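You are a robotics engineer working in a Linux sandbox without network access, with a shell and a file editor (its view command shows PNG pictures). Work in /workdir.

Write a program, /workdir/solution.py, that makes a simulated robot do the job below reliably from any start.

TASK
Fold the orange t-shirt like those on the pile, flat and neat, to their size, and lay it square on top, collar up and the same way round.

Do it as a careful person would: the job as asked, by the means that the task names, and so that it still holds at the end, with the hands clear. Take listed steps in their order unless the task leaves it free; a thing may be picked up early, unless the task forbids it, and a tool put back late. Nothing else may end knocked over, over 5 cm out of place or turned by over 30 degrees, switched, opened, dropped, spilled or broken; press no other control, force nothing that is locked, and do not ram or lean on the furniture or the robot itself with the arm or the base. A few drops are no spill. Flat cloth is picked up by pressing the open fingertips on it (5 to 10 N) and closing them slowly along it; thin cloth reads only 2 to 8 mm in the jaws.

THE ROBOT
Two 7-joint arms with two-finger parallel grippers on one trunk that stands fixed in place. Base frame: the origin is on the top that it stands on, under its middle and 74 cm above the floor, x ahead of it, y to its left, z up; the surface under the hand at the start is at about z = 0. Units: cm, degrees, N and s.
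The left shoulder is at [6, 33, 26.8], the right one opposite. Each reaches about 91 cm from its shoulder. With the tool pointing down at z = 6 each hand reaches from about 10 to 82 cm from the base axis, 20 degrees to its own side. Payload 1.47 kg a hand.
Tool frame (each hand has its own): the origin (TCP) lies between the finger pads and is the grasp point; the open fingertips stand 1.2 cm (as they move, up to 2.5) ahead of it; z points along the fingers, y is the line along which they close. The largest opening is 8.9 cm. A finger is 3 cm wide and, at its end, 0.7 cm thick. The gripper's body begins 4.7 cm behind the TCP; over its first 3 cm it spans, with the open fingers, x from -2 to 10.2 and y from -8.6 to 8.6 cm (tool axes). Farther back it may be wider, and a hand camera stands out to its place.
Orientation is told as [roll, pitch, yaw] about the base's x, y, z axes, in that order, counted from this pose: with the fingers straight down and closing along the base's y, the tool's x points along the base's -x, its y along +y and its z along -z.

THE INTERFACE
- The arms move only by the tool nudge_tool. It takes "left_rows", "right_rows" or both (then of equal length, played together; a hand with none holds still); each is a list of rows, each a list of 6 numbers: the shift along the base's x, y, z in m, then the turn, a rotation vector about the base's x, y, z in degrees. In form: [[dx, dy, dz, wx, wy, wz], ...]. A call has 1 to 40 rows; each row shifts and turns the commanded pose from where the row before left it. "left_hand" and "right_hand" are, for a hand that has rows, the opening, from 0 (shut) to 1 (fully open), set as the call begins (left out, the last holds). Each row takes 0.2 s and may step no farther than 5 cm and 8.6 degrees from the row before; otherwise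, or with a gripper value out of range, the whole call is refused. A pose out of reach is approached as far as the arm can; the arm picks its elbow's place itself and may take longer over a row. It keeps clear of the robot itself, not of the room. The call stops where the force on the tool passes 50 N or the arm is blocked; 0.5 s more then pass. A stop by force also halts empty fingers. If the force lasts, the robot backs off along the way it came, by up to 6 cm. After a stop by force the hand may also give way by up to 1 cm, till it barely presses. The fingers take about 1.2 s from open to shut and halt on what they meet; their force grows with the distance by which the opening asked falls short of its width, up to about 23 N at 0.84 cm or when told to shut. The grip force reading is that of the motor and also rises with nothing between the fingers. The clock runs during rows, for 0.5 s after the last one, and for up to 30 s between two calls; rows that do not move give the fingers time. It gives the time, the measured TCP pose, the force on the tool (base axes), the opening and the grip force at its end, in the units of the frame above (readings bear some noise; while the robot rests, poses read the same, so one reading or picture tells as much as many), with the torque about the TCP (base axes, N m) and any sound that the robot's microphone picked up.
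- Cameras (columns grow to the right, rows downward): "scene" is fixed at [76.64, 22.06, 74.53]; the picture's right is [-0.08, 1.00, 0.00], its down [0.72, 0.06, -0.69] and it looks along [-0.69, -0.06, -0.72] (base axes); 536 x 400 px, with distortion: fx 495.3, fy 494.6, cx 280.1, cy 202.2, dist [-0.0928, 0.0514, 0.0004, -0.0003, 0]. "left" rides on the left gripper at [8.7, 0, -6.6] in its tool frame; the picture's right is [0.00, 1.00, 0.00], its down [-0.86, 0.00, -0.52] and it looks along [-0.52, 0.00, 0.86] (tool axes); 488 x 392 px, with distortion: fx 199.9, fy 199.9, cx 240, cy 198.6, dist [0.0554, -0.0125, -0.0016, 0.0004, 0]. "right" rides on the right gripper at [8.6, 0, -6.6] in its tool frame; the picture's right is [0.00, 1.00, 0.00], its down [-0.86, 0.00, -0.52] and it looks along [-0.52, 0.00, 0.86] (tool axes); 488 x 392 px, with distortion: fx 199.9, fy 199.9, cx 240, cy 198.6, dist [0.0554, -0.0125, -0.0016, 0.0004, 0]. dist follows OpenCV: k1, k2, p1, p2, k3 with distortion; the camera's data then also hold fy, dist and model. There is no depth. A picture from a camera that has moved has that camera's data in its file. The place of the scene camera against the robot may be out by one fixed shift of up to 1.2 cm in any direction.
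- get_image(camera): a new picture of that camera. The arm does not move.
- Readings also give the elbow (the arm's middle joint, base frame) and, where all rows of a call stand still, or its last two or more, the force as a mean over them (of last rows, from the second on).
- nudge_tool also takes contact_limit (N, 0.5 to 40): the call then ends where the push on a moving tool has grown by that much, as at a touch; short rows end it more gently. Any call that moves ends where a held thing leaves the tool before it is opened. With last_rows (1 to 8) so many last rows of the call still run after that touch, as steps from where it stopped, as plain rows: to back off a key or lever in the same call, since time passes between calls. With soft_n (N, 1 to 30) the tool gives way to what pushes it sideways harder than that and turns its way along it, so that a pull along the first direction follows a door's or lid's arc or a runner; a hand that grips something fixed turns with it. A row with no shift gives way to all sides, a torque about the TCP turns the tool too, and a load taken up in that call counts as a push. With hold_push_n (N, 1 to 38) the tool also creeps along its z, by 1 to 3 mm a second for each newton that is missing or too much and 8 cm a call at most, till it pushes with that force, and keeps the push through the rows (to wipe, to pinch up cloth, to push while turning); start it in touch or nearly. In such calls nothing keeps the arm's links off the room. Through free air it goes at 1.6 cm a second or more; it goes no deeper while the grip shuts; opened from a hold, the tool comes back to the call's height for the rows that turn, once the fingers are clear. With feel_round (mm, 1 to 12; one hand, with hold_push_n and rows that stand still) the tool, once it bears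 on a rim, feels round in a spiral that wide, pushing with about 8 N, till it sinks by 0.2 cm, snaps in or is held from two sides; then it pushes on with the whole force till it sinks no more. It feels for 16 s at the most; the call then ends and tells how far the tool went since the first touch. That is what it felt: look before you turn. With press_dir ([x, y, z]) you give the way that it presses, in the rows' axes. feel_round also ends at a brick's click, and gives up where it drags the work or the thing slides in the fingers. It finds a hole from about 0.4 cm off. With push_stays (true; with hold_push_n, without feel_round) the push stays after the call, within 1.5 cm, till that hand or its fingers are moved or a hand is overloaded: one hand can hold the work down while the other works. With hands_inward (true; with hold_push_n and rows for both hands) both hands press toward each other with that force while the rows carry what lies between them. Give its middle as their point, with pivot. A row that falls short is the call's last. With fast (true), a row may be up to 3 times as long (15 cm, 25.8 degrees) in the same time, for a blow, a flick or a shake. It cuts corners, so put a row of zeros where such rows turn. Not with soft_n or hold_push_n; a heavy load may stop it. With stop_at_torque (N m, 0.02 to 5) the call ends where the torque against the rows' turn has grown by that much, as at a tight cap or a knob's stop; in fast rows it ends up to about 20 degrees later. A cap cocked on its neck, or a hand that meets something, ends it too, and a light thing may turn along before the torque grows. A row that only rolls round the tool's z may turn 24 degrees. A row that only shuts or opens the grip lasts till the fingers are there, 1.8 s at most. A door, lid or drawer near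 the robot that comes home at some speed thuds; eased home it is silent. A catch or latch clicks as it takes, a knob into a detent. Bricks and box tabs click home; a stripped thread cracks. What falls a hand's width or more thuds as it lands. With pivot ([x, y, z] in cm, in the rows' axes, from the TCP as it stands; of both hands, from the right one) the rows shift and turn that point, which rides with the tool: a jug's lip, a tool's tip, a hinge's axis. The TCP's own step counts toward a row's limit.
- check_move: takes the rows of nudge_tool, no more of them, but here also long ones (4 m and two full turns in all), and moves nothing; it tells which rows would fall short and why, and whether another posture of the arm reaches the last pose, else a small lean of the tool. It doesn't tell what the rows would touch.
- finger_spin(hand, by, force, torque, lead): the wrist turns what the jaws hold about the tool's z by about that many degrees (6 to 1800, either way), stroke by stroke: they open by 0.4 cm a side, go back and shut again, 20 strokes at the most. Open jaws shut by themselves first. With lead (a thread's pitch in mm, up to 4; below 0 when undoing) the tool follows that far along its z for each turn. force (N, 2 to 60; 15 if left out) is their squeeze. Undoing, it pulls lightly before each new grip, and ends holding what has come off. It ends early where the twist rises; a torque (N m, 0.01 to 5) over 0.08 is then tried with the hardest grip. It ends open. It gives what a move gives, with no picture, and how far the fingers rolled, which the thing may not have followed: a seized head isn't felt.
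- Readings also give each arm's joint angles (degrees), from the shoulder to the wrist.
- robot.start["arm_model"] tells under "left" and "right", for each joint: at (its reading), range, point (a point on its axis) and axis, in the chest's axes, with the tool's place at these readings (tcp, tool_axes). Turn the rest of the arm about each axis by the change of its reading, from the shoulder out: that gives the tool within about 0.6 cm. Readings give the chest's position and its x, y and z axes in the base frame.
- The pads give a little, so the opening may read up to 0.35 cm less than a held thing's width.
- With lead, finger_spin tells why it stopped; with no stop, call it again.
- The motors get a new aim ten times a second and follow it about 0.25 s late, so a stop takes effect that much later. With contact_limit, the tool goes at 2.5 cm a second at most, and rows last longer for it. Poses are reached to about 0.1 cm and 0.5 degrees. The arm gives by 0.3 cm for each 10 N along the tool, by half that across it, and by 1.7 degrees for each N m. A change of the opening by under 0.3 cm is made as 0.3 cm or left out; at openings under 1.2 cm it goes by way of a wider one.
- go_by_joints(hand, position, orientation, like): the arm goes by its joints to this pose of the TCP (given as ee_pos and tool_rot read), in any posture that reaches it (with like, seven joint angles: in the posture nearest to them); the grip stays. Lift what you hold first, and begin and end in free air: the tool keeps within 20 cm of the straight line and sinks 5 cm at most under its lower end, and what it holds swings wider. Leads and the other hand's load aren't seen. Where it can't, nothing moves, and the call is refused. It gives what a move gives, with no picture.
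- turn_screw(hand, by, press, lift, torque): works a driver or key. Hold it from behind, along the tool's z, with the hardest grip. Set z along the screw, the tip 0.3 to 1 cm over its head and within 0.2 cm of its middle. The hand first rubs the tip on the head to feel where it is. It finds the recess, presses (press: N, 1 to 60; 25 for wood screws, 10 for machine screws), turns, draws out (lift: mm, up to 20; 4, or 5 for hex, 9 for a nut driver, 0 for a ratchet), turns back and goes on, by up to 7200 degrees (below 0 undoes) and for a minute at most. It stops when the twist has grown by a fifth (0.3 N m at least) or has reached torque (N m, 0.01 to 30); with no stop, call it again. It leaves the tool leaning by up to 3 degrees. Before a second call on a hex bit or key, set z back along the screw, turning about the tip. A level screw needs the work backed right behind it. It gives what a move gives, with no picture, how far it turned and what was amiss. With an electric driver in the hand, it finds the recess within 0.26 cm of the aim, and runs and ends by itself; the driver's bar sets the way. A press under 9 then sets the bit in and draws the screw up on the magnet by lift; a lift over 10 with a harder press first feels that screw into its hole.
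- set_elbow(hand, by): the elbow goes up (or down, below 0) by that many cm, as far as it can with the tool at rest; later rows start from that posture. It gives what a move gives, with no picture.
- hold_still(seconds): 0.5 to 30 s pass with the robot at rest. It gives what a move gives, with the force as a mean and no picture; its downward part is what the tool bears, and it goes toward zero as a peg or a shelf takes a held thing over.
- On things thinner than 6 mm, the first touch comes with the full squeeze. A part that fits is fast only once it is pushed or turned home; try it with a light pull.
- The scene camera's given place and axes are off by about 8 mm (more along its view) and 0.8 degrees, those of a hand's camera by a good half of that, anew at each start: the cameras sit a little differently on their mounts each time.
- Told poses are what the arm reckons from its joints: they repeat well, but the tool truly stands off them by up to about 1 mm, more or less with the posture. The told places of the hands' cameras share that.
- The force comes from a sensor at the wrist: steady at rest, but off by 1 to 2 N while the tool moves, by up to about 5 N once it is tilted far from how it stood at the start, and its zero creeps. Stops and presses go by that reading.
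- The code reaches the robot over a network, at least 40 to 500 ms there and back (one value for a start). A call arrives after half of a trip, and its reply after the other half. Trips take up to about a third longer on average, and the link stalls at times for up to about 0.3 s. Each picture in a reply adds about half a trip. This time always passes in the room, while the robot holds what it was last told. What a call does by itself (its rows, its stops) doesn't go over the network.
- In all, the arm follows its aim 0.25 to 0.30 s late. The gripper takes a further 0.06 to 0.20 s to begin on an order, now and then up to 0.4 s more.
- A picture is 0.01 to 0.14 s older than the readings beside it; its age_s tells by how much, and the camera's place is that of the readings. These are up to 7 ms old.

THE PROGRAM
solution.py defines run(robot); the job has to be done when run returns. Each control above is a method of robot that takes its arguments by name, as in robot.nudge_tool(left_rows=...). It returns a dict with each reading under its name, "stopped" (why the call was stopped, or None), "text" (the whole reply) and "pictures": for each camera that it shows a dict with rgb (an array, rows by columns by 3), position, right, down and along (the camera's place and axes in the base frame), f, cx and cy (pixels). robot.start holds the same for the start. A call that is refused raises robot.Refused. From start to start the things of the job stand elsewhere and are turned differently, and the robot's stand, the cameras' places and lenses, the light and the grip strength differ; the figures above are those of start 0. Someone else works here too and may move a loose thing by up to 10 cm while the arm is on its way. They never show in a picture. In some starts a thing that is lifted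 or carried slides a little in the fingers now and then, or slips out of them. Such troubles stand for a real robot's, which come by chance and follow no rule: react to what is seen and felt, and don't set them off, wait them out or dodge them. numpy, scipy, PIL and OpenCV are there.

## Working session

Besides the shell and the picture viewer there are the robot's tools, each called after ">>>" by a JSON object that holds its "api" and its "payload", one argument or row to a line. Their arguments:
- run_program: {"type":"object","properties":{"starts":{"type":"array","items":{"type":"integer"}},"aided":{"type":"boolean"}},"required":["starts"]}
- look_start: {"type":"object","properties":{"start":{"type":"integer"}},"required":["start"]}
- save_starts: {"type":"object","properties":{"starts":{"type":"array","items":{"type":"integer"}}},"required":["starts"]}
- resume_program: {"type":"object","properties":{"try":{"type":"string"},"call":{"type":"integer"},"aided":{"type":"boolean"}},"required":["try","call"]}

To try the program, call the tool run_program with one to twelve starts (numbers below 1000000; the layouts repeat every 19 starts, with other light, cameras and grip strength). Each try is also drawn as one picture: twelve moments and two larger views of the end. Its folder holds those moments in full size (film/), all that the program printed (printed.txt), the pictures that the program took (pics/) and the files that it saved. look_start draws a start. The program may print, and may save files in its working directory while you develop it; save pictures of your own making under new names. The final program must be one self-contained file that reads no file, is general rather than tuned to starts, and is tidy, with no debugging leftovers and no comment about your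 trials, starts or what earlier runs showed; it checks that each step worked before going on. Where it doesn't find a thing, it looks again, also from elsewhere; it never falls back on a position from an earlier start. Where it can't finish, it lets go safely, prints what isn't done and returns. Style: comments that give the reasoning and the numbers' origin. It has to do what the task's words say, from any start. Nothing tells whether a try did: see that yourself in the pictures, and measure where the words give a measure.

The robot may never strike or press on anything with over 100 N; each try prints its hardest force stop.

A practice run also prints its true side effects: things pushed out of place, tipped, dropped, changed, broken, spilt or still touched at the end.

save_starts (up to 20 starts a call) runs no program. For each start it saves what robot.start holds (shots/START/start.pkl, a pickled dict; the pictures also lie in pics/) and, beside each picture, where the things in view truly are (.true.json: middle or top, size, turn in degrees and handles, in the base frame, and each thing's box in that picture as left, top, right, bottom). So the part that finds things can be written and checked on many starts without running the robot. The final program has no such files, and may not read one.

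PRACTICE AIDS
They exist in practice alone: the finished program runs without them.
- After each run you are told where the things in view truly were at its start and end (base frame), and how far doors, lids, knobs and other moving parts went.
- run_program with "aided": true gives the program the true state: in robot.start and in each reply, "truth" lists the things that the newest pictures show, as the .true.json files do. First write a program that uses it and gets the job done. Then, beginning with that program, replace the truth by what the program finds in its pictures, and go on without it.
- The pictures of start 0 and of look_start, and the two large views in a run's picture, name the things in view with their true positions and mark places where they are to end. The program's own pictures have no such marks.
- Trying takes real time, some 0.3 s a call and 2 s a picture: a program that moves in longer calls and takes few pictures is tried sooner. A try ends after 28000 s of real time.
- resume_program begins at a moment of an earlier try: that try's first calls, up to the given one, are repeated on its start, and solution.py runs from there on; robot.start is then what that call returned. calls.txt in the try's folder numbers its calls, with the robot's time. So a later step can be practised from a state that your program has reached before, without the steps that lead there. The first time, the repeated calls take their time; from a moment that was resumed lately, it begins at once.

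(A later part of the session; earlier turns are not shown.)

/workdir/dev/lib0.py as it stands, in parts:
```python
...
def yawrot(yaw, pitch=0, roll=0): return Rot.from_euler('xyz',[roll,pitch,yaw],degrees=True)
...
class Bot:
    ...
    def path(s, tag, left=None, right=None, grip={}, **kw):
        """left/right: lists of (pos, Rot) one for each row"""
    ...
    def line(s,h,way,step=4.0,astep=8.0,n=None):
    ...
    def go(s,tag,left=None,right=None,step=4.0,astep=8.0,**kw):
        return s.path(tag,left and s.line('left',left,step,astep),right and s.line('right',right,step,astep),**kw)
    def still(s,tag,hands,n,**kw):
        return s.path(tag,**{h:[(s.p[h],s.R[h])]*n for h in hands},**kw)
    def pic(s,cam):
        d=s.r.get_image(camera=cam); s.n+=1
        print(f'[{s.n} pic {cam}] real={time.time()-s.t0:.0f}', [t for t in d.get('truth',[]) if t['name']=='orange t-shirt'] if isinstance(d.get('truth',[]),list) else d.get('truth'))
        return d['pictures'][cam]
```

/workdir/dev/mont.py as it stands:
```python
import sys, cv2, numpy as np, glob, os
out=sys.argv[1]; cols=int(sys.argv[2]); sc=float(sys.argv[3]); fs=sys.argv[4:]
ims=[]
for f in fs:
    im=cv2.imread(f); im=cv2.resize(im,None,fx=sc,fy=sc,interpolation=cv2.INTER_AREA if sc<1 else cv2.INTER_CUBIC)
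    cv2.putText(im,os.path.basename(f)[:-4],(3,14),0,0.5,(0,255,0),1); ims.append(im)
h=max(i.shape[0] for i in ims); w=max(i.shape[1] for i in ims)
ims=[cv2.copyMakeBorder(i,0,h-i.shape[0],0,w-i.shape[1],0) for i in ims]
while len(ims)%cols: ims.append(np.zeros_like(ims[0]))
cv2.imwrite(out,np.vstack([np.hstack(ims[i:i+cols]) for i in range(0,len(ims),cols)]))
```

View /workdir/tmp/a.png

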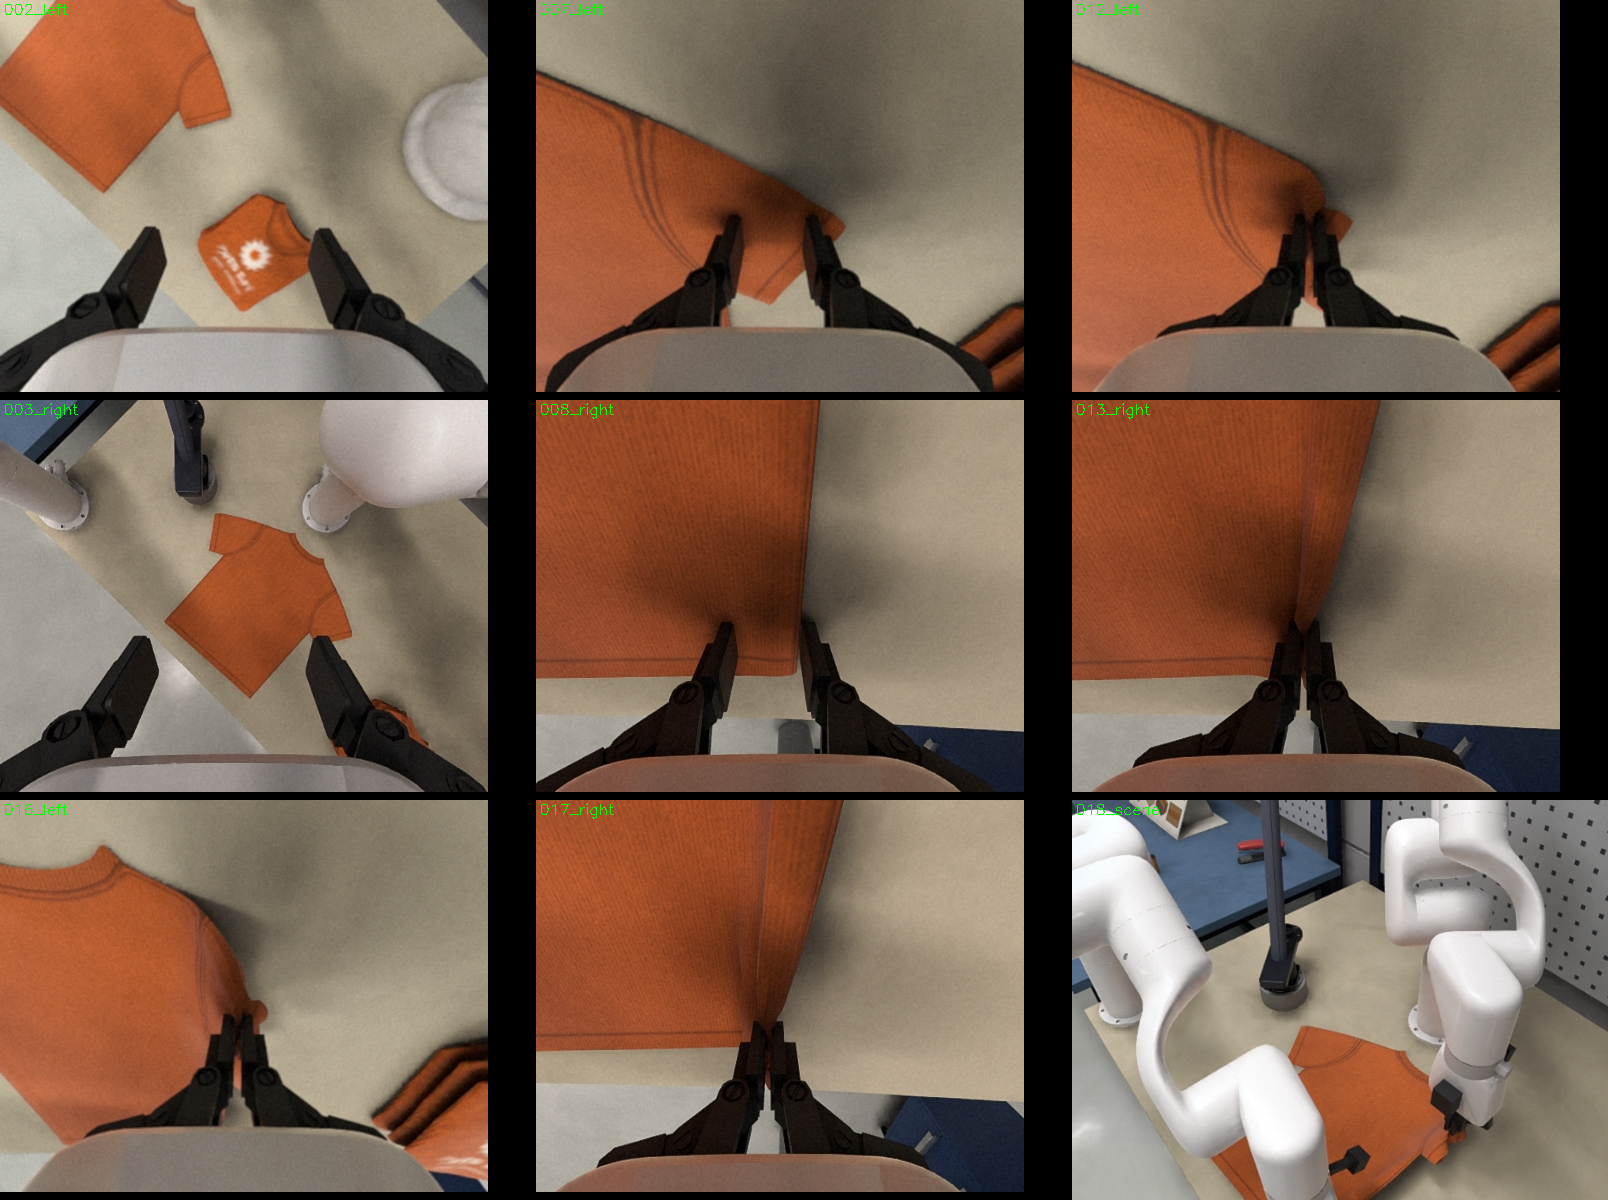

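```bash
cd /workdir; cat > dev/vis.py <<'EOF'
import json, numpy as np, cv2
def load(f):
    p=json.load(open(f[:-4]+'.json')); p={k:(np.array(v,float) if isinstance(v,list) else v) for k,v in p.items()}
    p['rgb']=cv2.imread(f)[:,:,::-1].copy(); return p
def project(pic,P):
    d=P-pic['position']; z=d@pic['along']; zz=np.maximum(z,1e-3); x=d@pic['right']/zz; y=d@pic['down']/zz
    k1,k2,p1,p2,k3=pic['dist']; r2=x*x+y*y; s=1+k1*r2+k2*r2**2+k3*r2**3
    xd=x*s+2*p1*x*y+p2*(r2+2*x*x); yd=y*s+p1*(r2+2*y*y)+2*p2*x*y
    uv=np.stack([pic['f']*xd+pic['cx'],pic['fy']*yd+pic['cy']],-1); uv[(z<1)|(r2>3)]=-99
    return uv
def ortho(pic,o,u,ur,vr,z=0.3,res=0.1,grid=True):
    """rows: u decreasing; cols: v increasing"""
    u=np.array([u[0],u[1],0.]); u/=np.linalg.norm(u); v=np.array([u[1],-u[0],0]); 
    U,V=np.meshgrid(np.arange(ur[1],ur[0],-res),np.arange(vr[0],vr[1],res),indexing='ij')
    P=np.array([o[0],o[1],z])+U[...,None]*u+V[...,None]*v
    uv=project(pic,P).astype(np.float32)
    im=cv2.remap(pic['rgb'][:,:,::-1],uv[...,0],uv[...,1],cv2.INTER_CUBIC)
    if grid:
        g=im.copy()
        for a in range(int(np.ceil(ur[0]/5))*5,int(ur[1])+1,5):
            r=int(round((ur[1]-a)/res)); cv2.line(g,(0,r),(g.shape[1],r),(255,255,0),1); cv2.putText(im,str(a),(0,r),0,0.4,(255,0,0),1);cv2.putText(g,str(a),(0,r),0,0.4,(255,0,0),1)
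        for a in range(int(np.ceil(vr[0]/5))*5,int(vr[1])+1,5):
            c=int(round((a-vr[0])/res)); cv2.line(g,(c,0),(c,g.shape[0]),(255,255,0),1); cv2.putText(im,str(a),(c,10),0,0.4,(255,0,0),1);cv2.putText(g,str(a),(c,10),0,0.4,(255,0,0),1)
        im=cv2.addWeighted(im,0.75,g,0.25,0)
    return im
EOF
python3 -c "
import sys; sys.path.insert(0,'dev')
from vis import *
a=ortho(load('runs/003_start0/pics/003_right.png'),[45.25,2.3],[-0.744,0.668],(-10,55),(-40,30))
b=ortho(load('runs/003_start0/pics/002_left.png'),[65.9,45.1],[-np.sin(np.radians(34)),np.cos(np.radians(34))],(-16.25,16.25),(-15,15),z=6.1,res=0.05)
cv2.imwrite('tmp/a.png',np.hstack([a,b[:650]]))
"
cat > dev/kin.py <<'EOF'
import pickle, numpy as np
from scipy.spatial.transform import Rotation as Rot
from scipy.optimize import least_squares
D=pickle.load(open('/workdir/shots/0/start.pkl','rb')); M=D['arm_model']; CH=np.array([0,0,26.81])
DOWN=np.array([[-1.,0,0],[0,1,0],[0,0,-1]])
def fk(h,q):
    m=M[h]; R=np.eye(3); t=np.zeros(3); pts=[]
    for i in range(7):
        p=np.array(m['point'][i]); a=np.array(m['axis'][i]); a=a/np.linalg.norm(a)
        pts.append(R@p+t+CH)
        r=Rot.from_rotvec(a*np.radians(q[i]-m['at'][i])).as_matrix()
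        t=R@(p-r@p)+t; R=R@r
    return R@np.array(m['tcp'])+t+CH, R@np.array(m['tool_axes']).T, np.array(pts)
def ik(h,p,Rm,q0):
    lo,hi=np.array(M[h]['range']).T; q0=np.clip(q0,lo+1e-3,hi-1e-3)
    def f(q):
        a,B,_=fk(h,q); return np.r_[a-p,Rot.from_matrix(B@(Rm@DOWN).T).as_rotvec(degrees=True)*0.5,(q-q0)*0.001]
    r=least_squares(f,q0,bounds=(lo,hi)); return r.x,np.linalg.norm(r.fun[:6])
if __name__=='__main__':
    print(fk('left',[-13.2, -4.0, 8.3, 162.4, 1.6, 21.6, 131.7])[0], fk('right',[45.8, 50.5, -0.1, 75.7, 0.4, 53.9, -92.6])[0])
    for z in (3,10,20,30):
        print('z',z)
        for r in (12,15,18,20,22,25,30,60,65,70,72,74,76,78):
            q,e=ik('left',np.array([6+r,33,z]),Rot.from_euler('z',-90,degrees=True).as_matrix(),np.array([0,0,0,140,0,40,90.]))
            print(r,np.round(q),round(e,2))
EOF
python3 dev/kin.py
```

```text
[36.47010841 35.80655914  2.72108116] [51.81728108 14.11944252  2.73580786]
z 3
12 [ -45. -116.   90.  181.   85.  120.   42.] 3.95
15 [ -44. -112.   92.  181.   90.  113.   44.] 1.86
18 [-41. -65.  74. 181.  75.  65.  48.] 0.01
20 [-22. -32.  38. 181.  39.  31.  67.] 0.0
22 [ -0. -23.  -0. 179.   0.  24.  90.] 0.0
25 [ -0. -15.  -0. 173.   0.  22.  90.] 0.0
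30 [ -0.  -6.  -0. 164.   0.  22.  90.] 0.0
60 [-0. 39.  0. 95.  0. 45. 90.] 0.0
65 [-0. 49.  0. 79.  0. 53. 90.] 0.0
70 [-0. 62.  0. 55. -0. 63. 90.] 0.0
72 [-0. 71.  0. 37. -0. 72. 90.] 0.0
74 [-0. 79.  0. 23. -0. 76. 90.] 1.15
76 [-0. 80.  0. 23. -0. 74. 90.] 2.68
78 [-0. 80.  0. 23. -0. 72. 90.] 4.21
z 10
12 [ -48. -116.   55.  181.   53.  117.   40.] 1.26
15 [ -43. -103.   56.  181.   56.  102.   46.] 0.01
18 [-15. -62.  22. 181.  22.  62.  75.] 0.0
20 [ -0. -51.  -0. 178.  -0.  53.  90.] 0.0
22 [ -0. -43.  -0. 175.  -0.  48.  90.] 0.0
25 [ -0. -34.  -0. 170.  -0.  44.  90.] 0.0
30 [ -0. -21.  -0. 161.   0.  40.  90.] 0.0
60 [-0. 33.  0. 94.  0. 54. 90.] 0.0
65 [-0. 43.  0. 77.  0. 61. 90.] 0.0
70 [-0. 57.  0. 51. -0. 71. 90.] 0.0
72 [-0. 71.  0. 26. -0. 83. 90.] 0.02
74 [-0. 73.  0. 23. -0. 82. 90.] 1.49
76 [-0. 74.  0. 23. -0. 80. 90.] 2.98
78 [-0. 74.  0. 23. -0. 77. 90.] 4.48
z 20
12 [ -0. -87.  -0. 171.  -0.  95.  90.] 0.0
15 [ -0. -76.  -0. 170.  -0.  87.  90.] 0.0
18 [ -0. -66.  -0. 167.  -0.  79.  90.] 0.0
20 [ -0. -60.  -0. 165.  -0.  75.  90.] 0.0
22 [ -0. -54.  -0. 163.  -0.  71.  90.] 0.0
25 [ -0. -45.  -0. 159.  -0.  67.  90.] 0.0
30 [ -0. -33.  -0. 151.  -0.  61.  90.] 0.0
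60 [-0. 27.  0. 86.  0. 67. 90.] 0.0
65 [-0. 38.  0. 67.  0. 74. 90.] 0.0
70 [-0. 63.  0. 25. -0. 92. 90.] 0.03
72 [-0. 64.  0. 23. -0. 91. 90.] 1.45
74 [-0. 65.  0. 23. -0. 88. 90.] 2.89
76 [-0. 65.  0. 23. -0. 86. 90.] 4.33
78 [-0. 66.  0. 23. -0. 83. 90.] 5.78
z 30
12 [ -0. -76.  -0. 152.  -0. 103.  90.] 0.0
15 [ -0. -69.  -0. 151.  -0.  98.  90.] 0.0
18 [ -0. -62.  -0. 149.  -0.  93.  90.] 0.0
20 [ -0. -57.  -0. 148.  -0.  90.  90.] 0.0
22 [ -0. -53.  -0. 146.  -0.  87.  90.] 0.0
25 [ -0. -46.  -0. 143.  -0.  83.  90.] 0.0
30 [ -0. -35.  -0. 137.  -0.  79.  90.] 0.0
60 [-0. 26.  0. 71.  0. 83. 90.] 0.0
65 [-0. 43.  0. 44.  0. 94. 90.] 0.0
70 [-0. 56.  0. 23. -0. 98. 90.] 2.57
72 [-0. 56.  0. 23. -0. 96. 90.] 3.93
74 [-0. 57.  0. 23. -0. 93. 90.] 5.3
76 [-0. 58.  0. 23. -0. 91. 90.] 6.67
78 [-0. 58.  0. 23. -0. 88. 90.] 8.05
```

View /workdir/tmp/a.png

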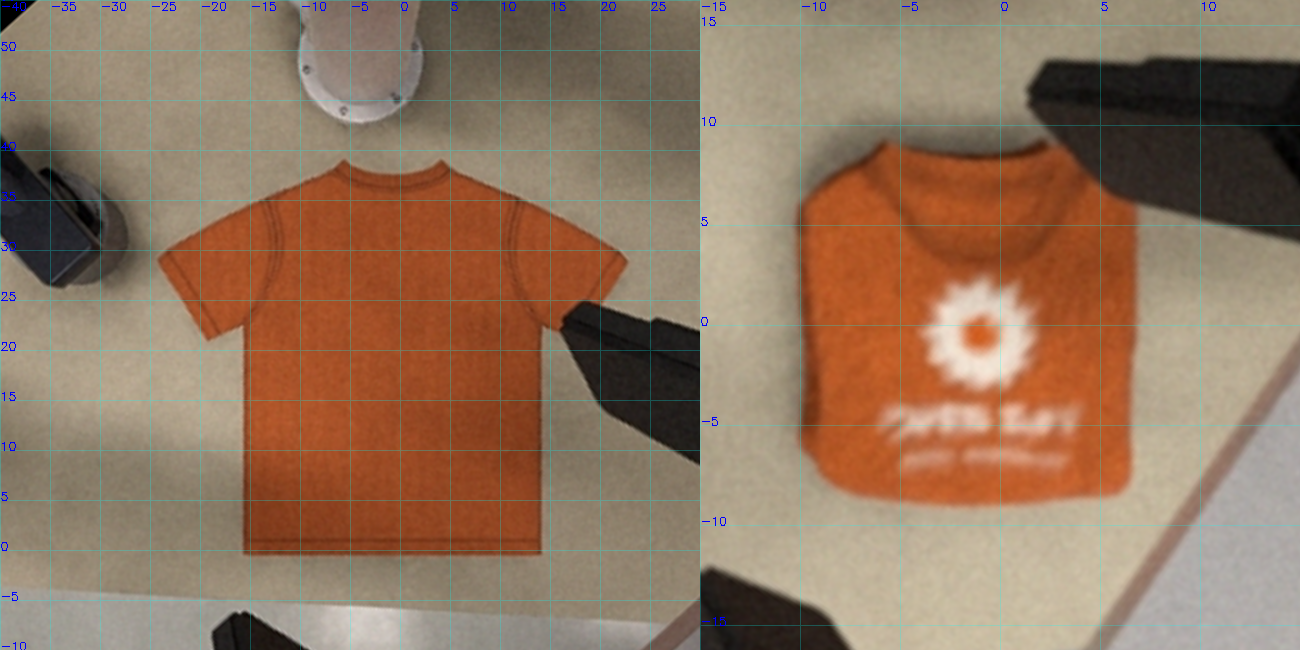

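```bash
cd /workdir; cat >> dev/lib0.py <<'EOF'

Z=np.array([0,0,1.])
def shirt_truth(d):
    t=d['truth']; t=t['things'] if isinstance(t,dict) else t
    return [x for x in t if x['name']=='orange t-shirt'][0]
class Frame:
    def __init__(s,o,u):
        s.o=np.array([o[0],o[1],0.]); s.u=np.array([u[0],u[1],0.]); s.u/=np.linalg.norm(s.u); s.v=np.array([s.u[1],-s.u[0],0.])
        s.yaw=np.degrees(np.arctan2(s.v[1],s.v[0]))-90
    def P(s,u,v,z): return s.o+u*s.u+v*s.v+z*Z
    def uv(s,p): d=np.array(p)-s.o; return np.round([d@s.u,d@s.v,d[2]],1).tolist()
    def pose(s,u,v,z,lean_v=0,lean_u=0,spin=0,tip=2.5):
        """fingertip at (u,v,z); fingers lean toward +v / +u"""
        R=Rot.from_rotvec(s.v*lean_u,degrees=True)*Rot.from_rotvec(-s.u*lean_v,degrees=True)*yawrot(s.yaw+spin)
        return s.P(u,v,z)-tip*R.apply([0,0,-1.]),R
def frame_of(d):
    c=np.array(shirt_truth(d)['own_corners']); v=c[0]-c[1]
    return Frame((c[0]+c[1])/2,[-v[1],v[0]])
def tell(F,d,tag=''):
    try:
        t=shirt_truth(d); print('   TRUTH',tag,[F.uv(c) for c in t['own_corners']],'neck',F.uv(t['neck']),'top',t['top_z'],'open',t['lies_open'])
    except Exception as e: print('   no truth',e)
def _pic(s,cam,F=None):
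    d=s.r.get_image(camera=cam); s.n+=1
    print(f'[{s.n} pic {cam}] real={time.time()-s.t0:.0f}')
    if F is not None: tell(F,d)
    return d['pictures'][cam]
Bot.pic=_pic
def _log(s,tag):
    d=s.last
    print(f"[{tag}] t={d['time_s']} real={time.time()-s.t0:.0f} stop={d.get('stopped')}", [l for l in d['text'].split('\n') if 'reach' in l or 'short' in l or 'sound' in l or 'heard' in l])
    for h in H:
        print('   ',h[0],d[h+'_ee_pos'],d[h+'_tool_rot'],'F',d[h+'_force'],'w',d[h+'_width'],'g',d[h+'_grasp_force'],'q',[int(q) for q in d[h+'_joint angles']])
Bot.log=_log
def overview(b,F):
    b.go('overview',left=[(b.p['left']+[0,0,max(0,18-b.p['left'][2])],None),([36,56,28],yawrot(-42))],right=[(b.p['right']+[0,0,max(0,18-b.p['right'][2])],None),([31,9,36],yawrot(0,25))],step=4.8,astep=8.4)
    return b.pic('right',F)
EOF
cat > dev/e2.py <<'EOF'
def side(b,F,sg,w,lean,shift=0):
    hv=15+0.4-w/2+shift*sg; sv=21.7+0.4-w/2+shift*sg; su=26.7; hu=2.5
    b.go('above',left=[F.pose(su,sg*sv,12),F.pose(su,sg*sv,0.8)],right=[F.pose(hu,sg*hv,12),F.pose(hu,sg*hv,0.8)],grip={'left':w/8.9,'right':w/8.9},step=4.8)
    b.still('press',H,5,hold_push_n=6)
    b.still('shut',H,2,hold_push_n=6,grip={'left':0,'right':0})
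    b.pic('right',F); b.pic('left')
    fv=9.3+(w/2-0.2)+shift*sg
    def arc(u,v0,t):
        d=v0-fv
        return F.pose(u,sg*(fv+d*np.cos(np.pi*t)),0.3+1.2*t+0.85*d*np.sin(np.pi*t),lean_v=sg*lean*t)
    T=np.linspace(0,1,15)[1:]
    b.path('fold',left=[arc(su,sv,t) for t in T],right=[arc(hu,hv,t) for t in T])
    b.pic('right',F); b.pic('left'); b.pic('scene')
    b.still('open',H,3,grip={'left':0.3,'right':0.3})
    aw=-sg*F.v
    b.go('away',**{h:[(b.p[h]+aw*2+Z*0.3,None),(b.p[h]+aw*3+Z*3,None)] for h in H},step=1.2)
    overview(b,F)
def run(robot):
    b=Bot(robot); F=frame_of(robot.start); print(F.o,F.u)
    var=0 if robot.start['left_ee_pos'][0]<40 else 1
    w,lean=[(2.8,0),(2.8,35)][var]
    side(b,F,1,w,lean)
    t=shirt_truth(b.r.get_image(camera='scene')); b.n+=1
    sh=F.uv(t['own_corners'][1])[1]+15
    print('shift',sh)
    side(b,F,-1,w,lean,sh)
EOF
cat dev/lib0.py dev/e2.py > solution.py
```

```text
(no output)
```

>>> {"api": "run_program", "payload": {
  "starts": [0,3],
  "aided": true
}}

```text
start 0: the program crashed; ended at 29 s after 20 calls; force stops 0; side effects: none; picture: runs/004_start0/film.png
truly, at the start (base frame, cm): orange t-shirt middle [30.0, 15.9, 0.2], its own corners (two of the hem, then the upper outer ends) [[55.3, 13.5, 0.2], [35.2, -8.9, 0.3], [7.1, 5.6, 0.3], [37.8, 39.8, 0.3]], the middle of its top edge [16.6, 28.0, 0.2], 100% lying open; folded orange t-shirt middle [65.9, 45.1, 5.1], turned 34.0 degrees; folded orange t-shirt middle [65.8, 45.6, 3.0], turned 35.0 degrees; folded orange t-shirt middle [65.8, 44.7, 1.0], turned 33.0 degrees
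truly, at the end (base frame, cm): orange t-shirt middle [29.4, 14.9, 0.5], its own corners (two of the hem, then the upper outer ends) [[48.9, 6.5, 1.8], [36.4, -8.0, 0.2], [8.1, 6.4, 0.3], [26.8, 21.4, 1.9]], the middle of its top edge [17.7, 28.8, 0.2], 81% lying open; folded orange t-shirt middle [65.9, 45.1, 5.1], turned 34.0 degrees; folded orange t-shirt middle [65.8, 45.6, 3.0], turned 35.0 degrees; folded orange t-shirt middle [65.8, 44.7, 1.0], turned 33.0 degrees
.1, 0.0, -0.5] w 2.64 g 0.0 q [42, 29, 2, 104, -2, 46, -91]
[12 overview] t=20.0 real=97 stop=None []
    l [36.04, 55.93, 28.0] [0.0, -0.1, -41.9] F [0.2, 0.1, 0.2] w 2.67 g 0.0 q [-16, -20, -18, 127, -6, 71, 106]
    r [30.99, 8.98, 36.03] [0.2, 25.3, 0.2] F [0.1, 0.3, -0.2] w 2.64 g 0.0 q [36, 16, 15, 75, 15, 103, -126]
[13 pic right] real=99
   TRUTH  [[0.1, 5.6, 1.8], [-0.3, -13.6, 0.2], [30.4, -21.8, 0.3], [26.5, 1.9, 1.9]] neck [38.2, 1.3, 0.2] top 4.4 open 0.81
shift 1.4000000000000004
[15 above] t=24.0 real=102 stop=stopped in row 6 (left hand): the arm was blocked (forearm on something outside); the commanded pose is now the measured one []
    l [28.71, 40.37, 23.68] [0.4, 1.0, -41.8] F [0.2, -0.4, 0.3] w 2.67 g 0.1 q [-4, -49, -9, 154, -8, 75, 129]
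    r [33.01, 1.5, 24.62] [-2.2, 11.8, -22.9] F [0.3, 0.0, 0.0] w 2.64 g 0.1 q [34, -1, 12, 115, 11, 73, -114]
[16 press] t=25.8 real=103 stop=None []
    l [28.73, 40.36, 22.5] [0.4, 1.0, -41.8] F [-0.2, 0.6, 0.2] w 2.67 g 0.1 q [-4, -49, -9, 156, -8, 73, 129]
    r [32.74, 1.57, 23.36] [-2.3, 11.8, -22.8] F [0.3, 0.0, 0.1] w 2.64 g 0.0 q [34, -1, 12, 117, 11, 71, -114]
[17 shut] t=27.6 real=105 stop=None []
    l [28.72, 40.36, 22.03] [0.3, 1.0, -41.7] F [0.5, 0.4, 0.1] w 0.0 g 19.0 q [-5, -49, -9, 156, -8, 72, 129]
    r [32.77, 1.55, 22.89] [-2.3, 11.8, -22.8] F [0.3, 0.1, 0.0] w 0.0 g 16.9 q [34, -1, 12, 117, 11, 70, -114]
[18 pic right] real=106
   TRUTH  [[0.1, 5.6, 1.8], [-0.3, -13.6, 0.2], [30.4, -21.8, 0.3], [26.5, 1.9, 1.9]] neck [38.2, 1.3, 0.2] top 4.4 open 0.81
[19 pic left] real=107
Traceback (most recent call last):
  File "solution.py", line 118, in run
    side(b,F,-1,w,lean,sh)
    ~~~~^^^^^^^^^^^^^^^^^^
  File "solution.py", line 104, in side
    b.path('fold',left=[arc(su,sv,t) for t in T],right=[arc(hu,hv,t) for t in T])
    ~~~~~~^^^^^^^^^^^^^^^^^^^^^^^^^^^^^^^^^^^^^^^^^^^^^^^^^^^^^^^^^^^^^^^^^^^^^^^
  File "solution.py", line 35, in path
    s.last=s.r.nudge_tool(**a,**kw); s.n+=1
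           ~~~~~~~~~~~~~~^^^^^^^^^^
Refused: row 1 steps farther than a row can; nothing moved

start 3: the program ran to its end; ended at 49 s after 27 calls; force stops 0; side effects: none; picture: runs/004_start3/film.png
truly, at the start (base frame, cm): orange t-shirt middle [33.3, 15.7, 0.2], its own corners (two of the hem, then the upper outer ends) [[58.6, 13.3, 0.2], [38.5, -9.2, 0.3], [10.4, 5.3, 0.3], [41.2, 39.6, 0.3]], the middle of its top edge [19.9, 27.8, 0.2], 100% lying open; folded orange t-shirt middle [68.2, 40.9, 5.1], turned 26.0 degrees; folded orange t-shirt middle [68.3, 41.4, 3.0], turned 27.0 degrees; folded orange t-shirt middle [68.1, 40.5, 1.0], turned 25.0 degrees; hard hat middle [46.7, 87.7, 7.0], turned 125.0 degrees
truly, at the end (base frame, cm): orange t-shirt middle [35.2, 17.1, 0.7], its own corners (two of the hem, then the upper outer ends) [[52.9, 6.9, 1.7], [46.5, -0.3, 1.3], [28.0, 23.5, 3.1], [31.4, 27.1, 1.2]], the middle of its top edge [21.7, 29.0, 0.2], 56% lying open; folded orange t-shirt middle [68.2, 40.9, 5.1], turned 26.0 degrees; folded orange t-shirt middle [68.3, 41.4, 3.0], turned 27.0 degrees; folded orange t-shirt middle [68.1, 40.5, 1.0], turned 25.0 degrees
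, 1.7], [-0.4, -13.4, 0.3], [30.1, -21.6, 0.2], [29.6, 5.4, 1.4]] neck [38.1, 1.4, 0.2] top 2.9 open 0.81
shift 1.5999999999999996
[15 above] t=27.2 real=113 stop=None []
    l [15.82, 5.69, 3.26] [0.1, 0.1, -41.6] F [0.2, -0.1, 0.3] w 2.67 g 0.1 q [-5, -56, 87, 158, 74, 60, 158]
    r [38.43, -5.63, 3.3] [-0.1, 0.1, -41.8] F [-0.1, -0.1, 0.2] w 2.64 g 0.1 q [18, 13, 21, 138, -9, 29, -90]
[16 press] t=28.9 real=119 stop=None []
    l [15.86, 5.62, 2.8] [-0.2, 0.0, -41.6] F [-1.3, 1.3, 6.6] w 2.67 g 0.4 q [-5, -56, 88, 158, 75, 59, 157]
    r [38.58, -5.46, 2.67] [0.3, 0.0, -41.8] F [-0.3, -0.1, 5.3] w 2.67 g 0.4 q [18, 14, 20, 138, -10, 28, -90]
[17 shut] t=34.9 real=152 stop=None []
    l [15.92, 5.57, 2.77] [-0.5, -0.2, -41.5] F [-0.2, 0.1, 6.0] w 0.53 g 2.9 q [-6, -56, 88, 158, 75, 59, 157]
    r [38.63, -5.45, 2.69] [0.5, -0.1, -41.8] F [0.5, -0.4, 5.8] w 0.26 g 10.1 q [18, 14, 20, 138, -11, 27, -90]
[18 pic right] real=155
   TRUTH  [[0.0, 5.5, 1.7], [-0.5, -12.6, 1.0], [29.8, -20.6, 0.1], [29.6, 4.4, 1.4]] neck [37.9, 0.2, 0.2] top 2.8 open 0.79
[19 pic left] real=157
[20 fold] t=39.4 real=186 stop=None []
    l [30.4, 21.88, 3.43] [-34.6, 0.1, -42.0] F [-0.1, -0.6, 1.2] w 0.26 g 24.8 q [-97, -14, 104, 151, 47, 60, 105]
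    r [43.86, 0.64, 3.25] [-35.5, 0.4, -42.1] F [-0.4, -0.4, 0.4] w 0.23 g 10.1 q [31, 52, 17, 73, -13, 91, -87]
[21 pic right] real=188
   TRUTH  [[-0.1, 5.2, 1.7], [-0.3, -5.6, 1.9], [29.9, 0.3, 2.0], [29.6, 4.5, 1.2]] neck [37.9, 0.2, 0.2] top 3.1 open 0.57
[22 pic left] real=191
[23 pic scene] real=193
[24 open] t=42.2 real=203 stop=None []
    l [30.4, 21.89, 3.43] [-34.6, 0.3, -41.8] F [-0.1, -1.1, 2.2] w 2.67 g 0.0 q [-97, -14, 104, 151, 48, 61, 105]
    r [43.86, 0.61, 3.26] [-35.5, 0.4, -42.1] F [-0.6, -0.7, 1.9] w 2.64 g 0.0 q [31, 52, 17, 73, -13, 91, -87]
[25 away] t=44.8 real=212 stop=None []
    l [32.36, 24.29, 6.38] [-34.6, 0.3, -41.8] F [0.4, -0.5, 0.3] w 2.67 g 0.0 q [-92, -10, 93, 148, 38, 64, 109]
    r [45.8, 2.88, 6.2] [-35.5, 0.4, -42.1] F [-0.6, -0.5, -0.1] w 2.64 g 0.1 q [34, 58, 16, 58, -13, 101, -88]
[26 overview] t=48.4 real=214 stop=None []
    l [36.01, 55.97, 28.0] [0.1, 0.0, -42.2] F [0.0, -0.3, 0.2] w 2.67 g 0.1 q [-83, -26, 38, 127, 16, 73, 85]
    r [31.13, 8.93, 36.02] [0.1, 24.7, -0.1] F [-0.9, -0.8, -0.2] w 2.64 g 0.2 q [21, 18, 35, 76, 10, 102, -122]
[27 pic right] real=216
   TRUTH  [[-0.0, 6.5, 1.7], [-0.0, -3.1, 1.3], [29.6, 2.3, 3.1], [29.5, 7.3, 1.2]] neck [38.0, 2.2, 0.2] top 4.0 open 0.56
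```

```bash
cd /workdir; cat > dev/tops.py <<'EOF'
import sys, re, glob, os; sys.path.insert(0,'/workdir/dev')
from vis import *
# usage: tops.py out cols run:picno ...   (ortho in the start frame printed by the program)
out=sys.argv[1]; cols=int(sys.argv[2]); ims=[]
for a in sys.argv[3:]:
    run,nos=a.split(':'); run=glob.glob(f'/workdir/runs/{run}*')[0]
    m=re.search(r'^\[([-\d. e]+)\] \[([-\d. e]+)\]',open(run+'/printed.txt').read(),re.M)
    o=[float(x) for x in m[1].split()]; u=[float(x) for x in m[2].split()]
    for n in nos.split(','):
        f=glob.glob(f'{run}/pics/{int(n):03d}_*.png')[0]
        im=ortho(load(f),o,u,(-8,44),(-24,24),z=0.8); cv2.putText(im,os.path.basename(run)+' '+n,(30,30),0,0.5,(0,255,0),1); ims.append(im)
while len(ims)%cols: ims.append(np.zeros_like(ims[0]))
cv2.imwrite(out,np.vstack([np.hstack(ims[i:i+cols]) for i in range(0,len(ims),cols)]))
EOF
ls runs/004*/pics/*.png | xargs -n1 basename | tr '\n' ' '; head -40 runs/004_start0/printed.txt | cut -c1-150; grep TRUTH runs/004_start3/printed.txt
```

```text
000_left.png 000_right.png 000_scene.png 005_right.png 006_left.png 008_right.png 010_left.png 011_scene.png 016_right.png 017_scene.png 022_right.png 023_left.png 000_left.png 000_right.png 000_scene.png 005_right.png 006_left.png 008_right.png 009_left.png 010_scene.png 015_right.png 016_scene.png 022_right.png 023_left.png 025_right.png 026_left.png 028_scene.png 033_right.png [45.25  2.3   0.  ] [-0.74428463  0.66786255  0.        ]
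[1 above] t=2.6 real=3 stop=None []
    l [39.24, 35.46, 3.35] [0.0, -0.2, -42.0] F [0.1, 0.1, 0.4] w 2.81 g 0.0 q [-42, -1, 38, 157, 2, 23, 132]
    r [52.69, 14.29, 3.3] [0.0, -0.1, -41.6] F [0.2, 0.1, -0.3] w 2.77 g 0.0 q [44, 51, 1, 72, -1, 55, -92]
[2 press] t=4.4 real=9 stop=None []
    l [39.3, 35.54, 2.76] [0.1, -0.2, -41.9] F [-1.6, -0.5, 7.2] w 2.84 g 0.9 q [-42, 0, 37, 157, 0, 22, 134]
    r [52.85, 14.46, 2.72] [0.1, -0.1, -41.6] F [-1.5, -1.0, 6.5] w 2.84 g 1.5 q [44, 52, 1, 72, -1, 55, -92]
[3 shut] t=6.2 real=18 stop=None []
    l [39.38, 35.58, 2.75] [0.2, -0.1, -41.9] F [-1.5, 0.1, 7.6] w 0.2 g 23.1 q [-42, 0, 37, 157, -1, 22, 134]
    r [52.89, 14.45, 2.72] [0.3, -0.1, -42.0] F [-1.1, -0.7, 6.4] w 0.4 g 22.6 q [44, 52, 1, 72, -1, 54, -91]
[4 pic right] real=21
   TRUTH  [[-0.0, 14.4, 0.1], [-0.3, -13.6, 0.3], [30.4, -21.8, 0.3], [29.8, 22.7, 0.2]] neck [38.2, 1.3, 0.2] top 1.8 open 1.0
[5 pic left] real=24
[6 fold] t=11.1 real=60 stop=None []
    l [25.44, 20.32, 3.73] [-0.2, 0.2, -41.9] F [0.1, 0.4, 0.7] w 0.2 g 22.9 q [4, -25, 39, 174, 34, 30, 149]
    r [47.97, 9.11, 3.6] [-0.3, -0.1, -42.0] F [0.7, 0.7, 1.4] w 0.36 g 22.6 q [43, 37, 2, 96, -2, 46, -91]
[7 pic right] real=64
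   TRUTH  [[0.1, 7.1, 0.9], [-0.3, -13.6, 0.2], [30.4, -21.8, 0.3], [26.6, 1.8, 1.8]] neck [38.2, 1.3, 0.2] top 4.0 open 0.81
[8 pic left] real=69
[9 pic scene] real=75
[10 open] t=14.2 real=87 stop=None []
    l [25.45, 20.3, 3.74] [-0.2, 0.2, -41.8] F [0.0, 0.3, 0.6] w 2.67 g 0.1 q [4, -25, 39, 174, 34, 30, 149]
    r [47.92, 9.11, 3.57] [-0.4, -0.1, -42.0] F [0.3, 0.1, 0.1] w 2.64 g 0.0 q [43, 37, 2, 96, -2, 45, -91]
[11 away] t=16.0 real=92 stop=None []
    l [23.43, 18.08, 6.68] [-0.2, 0.1, -41.9] F [0.1, 0.6, 0.3] w 2.67 g 0.1 q [13, -36, 37, 174, 33, 41, 156]
    r [45.95, 6.85, 6.49] [-0.4, -0.1, -42.0] F [0.1, 0.0, -0.5] w 2.64 g 0.0 q [42, 29, 2, 104, -2, 46, -91]
[12 overview] t=20.0 real=97 stop=None []
    l [36.04, 55.93, 28.0] [0.0, -0.1, -41.9] F [0.2, 0.1, 0.2] w 2.67 g 0.0 q [-16, -20, -18, 127, -6, 71, 106]
    r [30.99, 8.98, 36.03] [0.2, 25.3, 0.2] F [0.1, 0.3, -0.2] w 2.64 g 0.0 q [36, 16, 15, 75, 15, 103, -126]
[13 pic right] real=99
   TRUTH  [[0.1, 5.6, 1.8], [-0.3, -13.6, 0.2], [30.4, -21.8, 0.3], [26.5, 1.9, 1.9]] neck [38.2, 1.3, 0.2] top 4.4 open 0.81
shift 1.4000000000000004
[15 above] t=24.0 real=102 stop=stopped in row 6 (left hand): the arm was blocked (forearm on something outside); the commanded pose is now the measur
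    l [28.71, 40.37, 23.68] [0.4, 1.0, -41.8] F [0.2, -0.4, 0.3] w 2.67 g 0.1 q [-4, -49, -9, 154, -8, 75, 129]
    r [33.01, 1.5, 24.62] [-2.2, 11.8, -22.9] F [0.3, 0.0, 0.0] w 2.64 g 0.1 q [34, -1, 12, 115, 11, 73, -114]
[16 press] t=25.8 real=103 stop=None []
    l [28.73, 40.36, 22.5] [0.4, 1.0, -41.8] F [-0.2, 0.6, 0.2] w 2.67 g 0.1 q [-4, -49, -9, 156, -8, 73, 129]
    r [32.74, 1.57, 23.36] [-2.3, 11.8, -22.8] F [0.3, 0.0, 0.1] w 2.64 g 0.0 q [34, -1, 12, 117, 11, 71, -114]
[17 shut] t=27.6 real=105 stop=None []
    l [28.72, 40.36, 22.03] [0.3, 1.0, -41.7] F [0.5, 0.4, 0.1] w 0.0 g 19.0 q [-5, -49, -9, 156, -8, 72, 129]
   TRUTH  [[-0.1, 14.4, 0.1], [-0.3, -13.5, 0.3], [30.1, -21.6, 0.3], [30.0, 22.6, 0.1]] neck [38.1, 1.4, 0.2] top 1.4 open 1.0
   TRUTH  [[0.1, 7.8, 2.4], [-0.4, -13.4, 0.3], [30.1, -21.6, 0.2], [29.9, 5.2, 7.2]] neck [38.0, 1.4, 0.2] top 8.0 open 0.81
   TRUTH  [[0.0, 6.2, 1.7], [-0.4, -13.4, 0.3], [30.1, -21.6, 0.2], [29.6, 5.4, 1.4]] neck [38.1, 1.4, 0.2] top 2.9 open 0.81
   TRUTH  [[0.0, 5.5, 1.7], [-0.5, -12.6, 1.0], [29.8, -20.6, 0.1], [29.6, 4.4, 1.4]] neck [37.9, 0.2, 0.2] top 2.8 open 0.79
   TRUTH  [[-0.1, 5.2, 1.7], [-0.3, -5.6, 1.9], [29.9, 0.3, 2.0], [29.6, 4.5, 1.2]] neck [37.9, 0.2, 0.2] top 3.1 open 0.57
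   TRUTH  [[-0.0, 6.5, 1.7], [-0.0, -3.1, 1.3], [29.6, 2.3, 3.1], [29.5, 7.3, 1.2]] neck [38.0, 2.2, 0.2] top 4.0 open 0.56
```

```bash
cd /workdir; python3 dev/tops.py tmp/a.png 3 004_start0:16 004_start3:15,33; P=runs/004_start3/pics; Q=runs/004_start0/pics; python3 dev/mont.py tmp/b.png 4 0.75 $Q/005_right.png $Q/006_left.png $Q/008_right.png $Q/010_left.png $P/008_right.png $P/009_left.png $P/025_right.png $P/026_left.png $P/016_scene.png $P/028_scene.png $Q/017_scene.png runs/004_start0/film/11*
```

```text
(no output)
```

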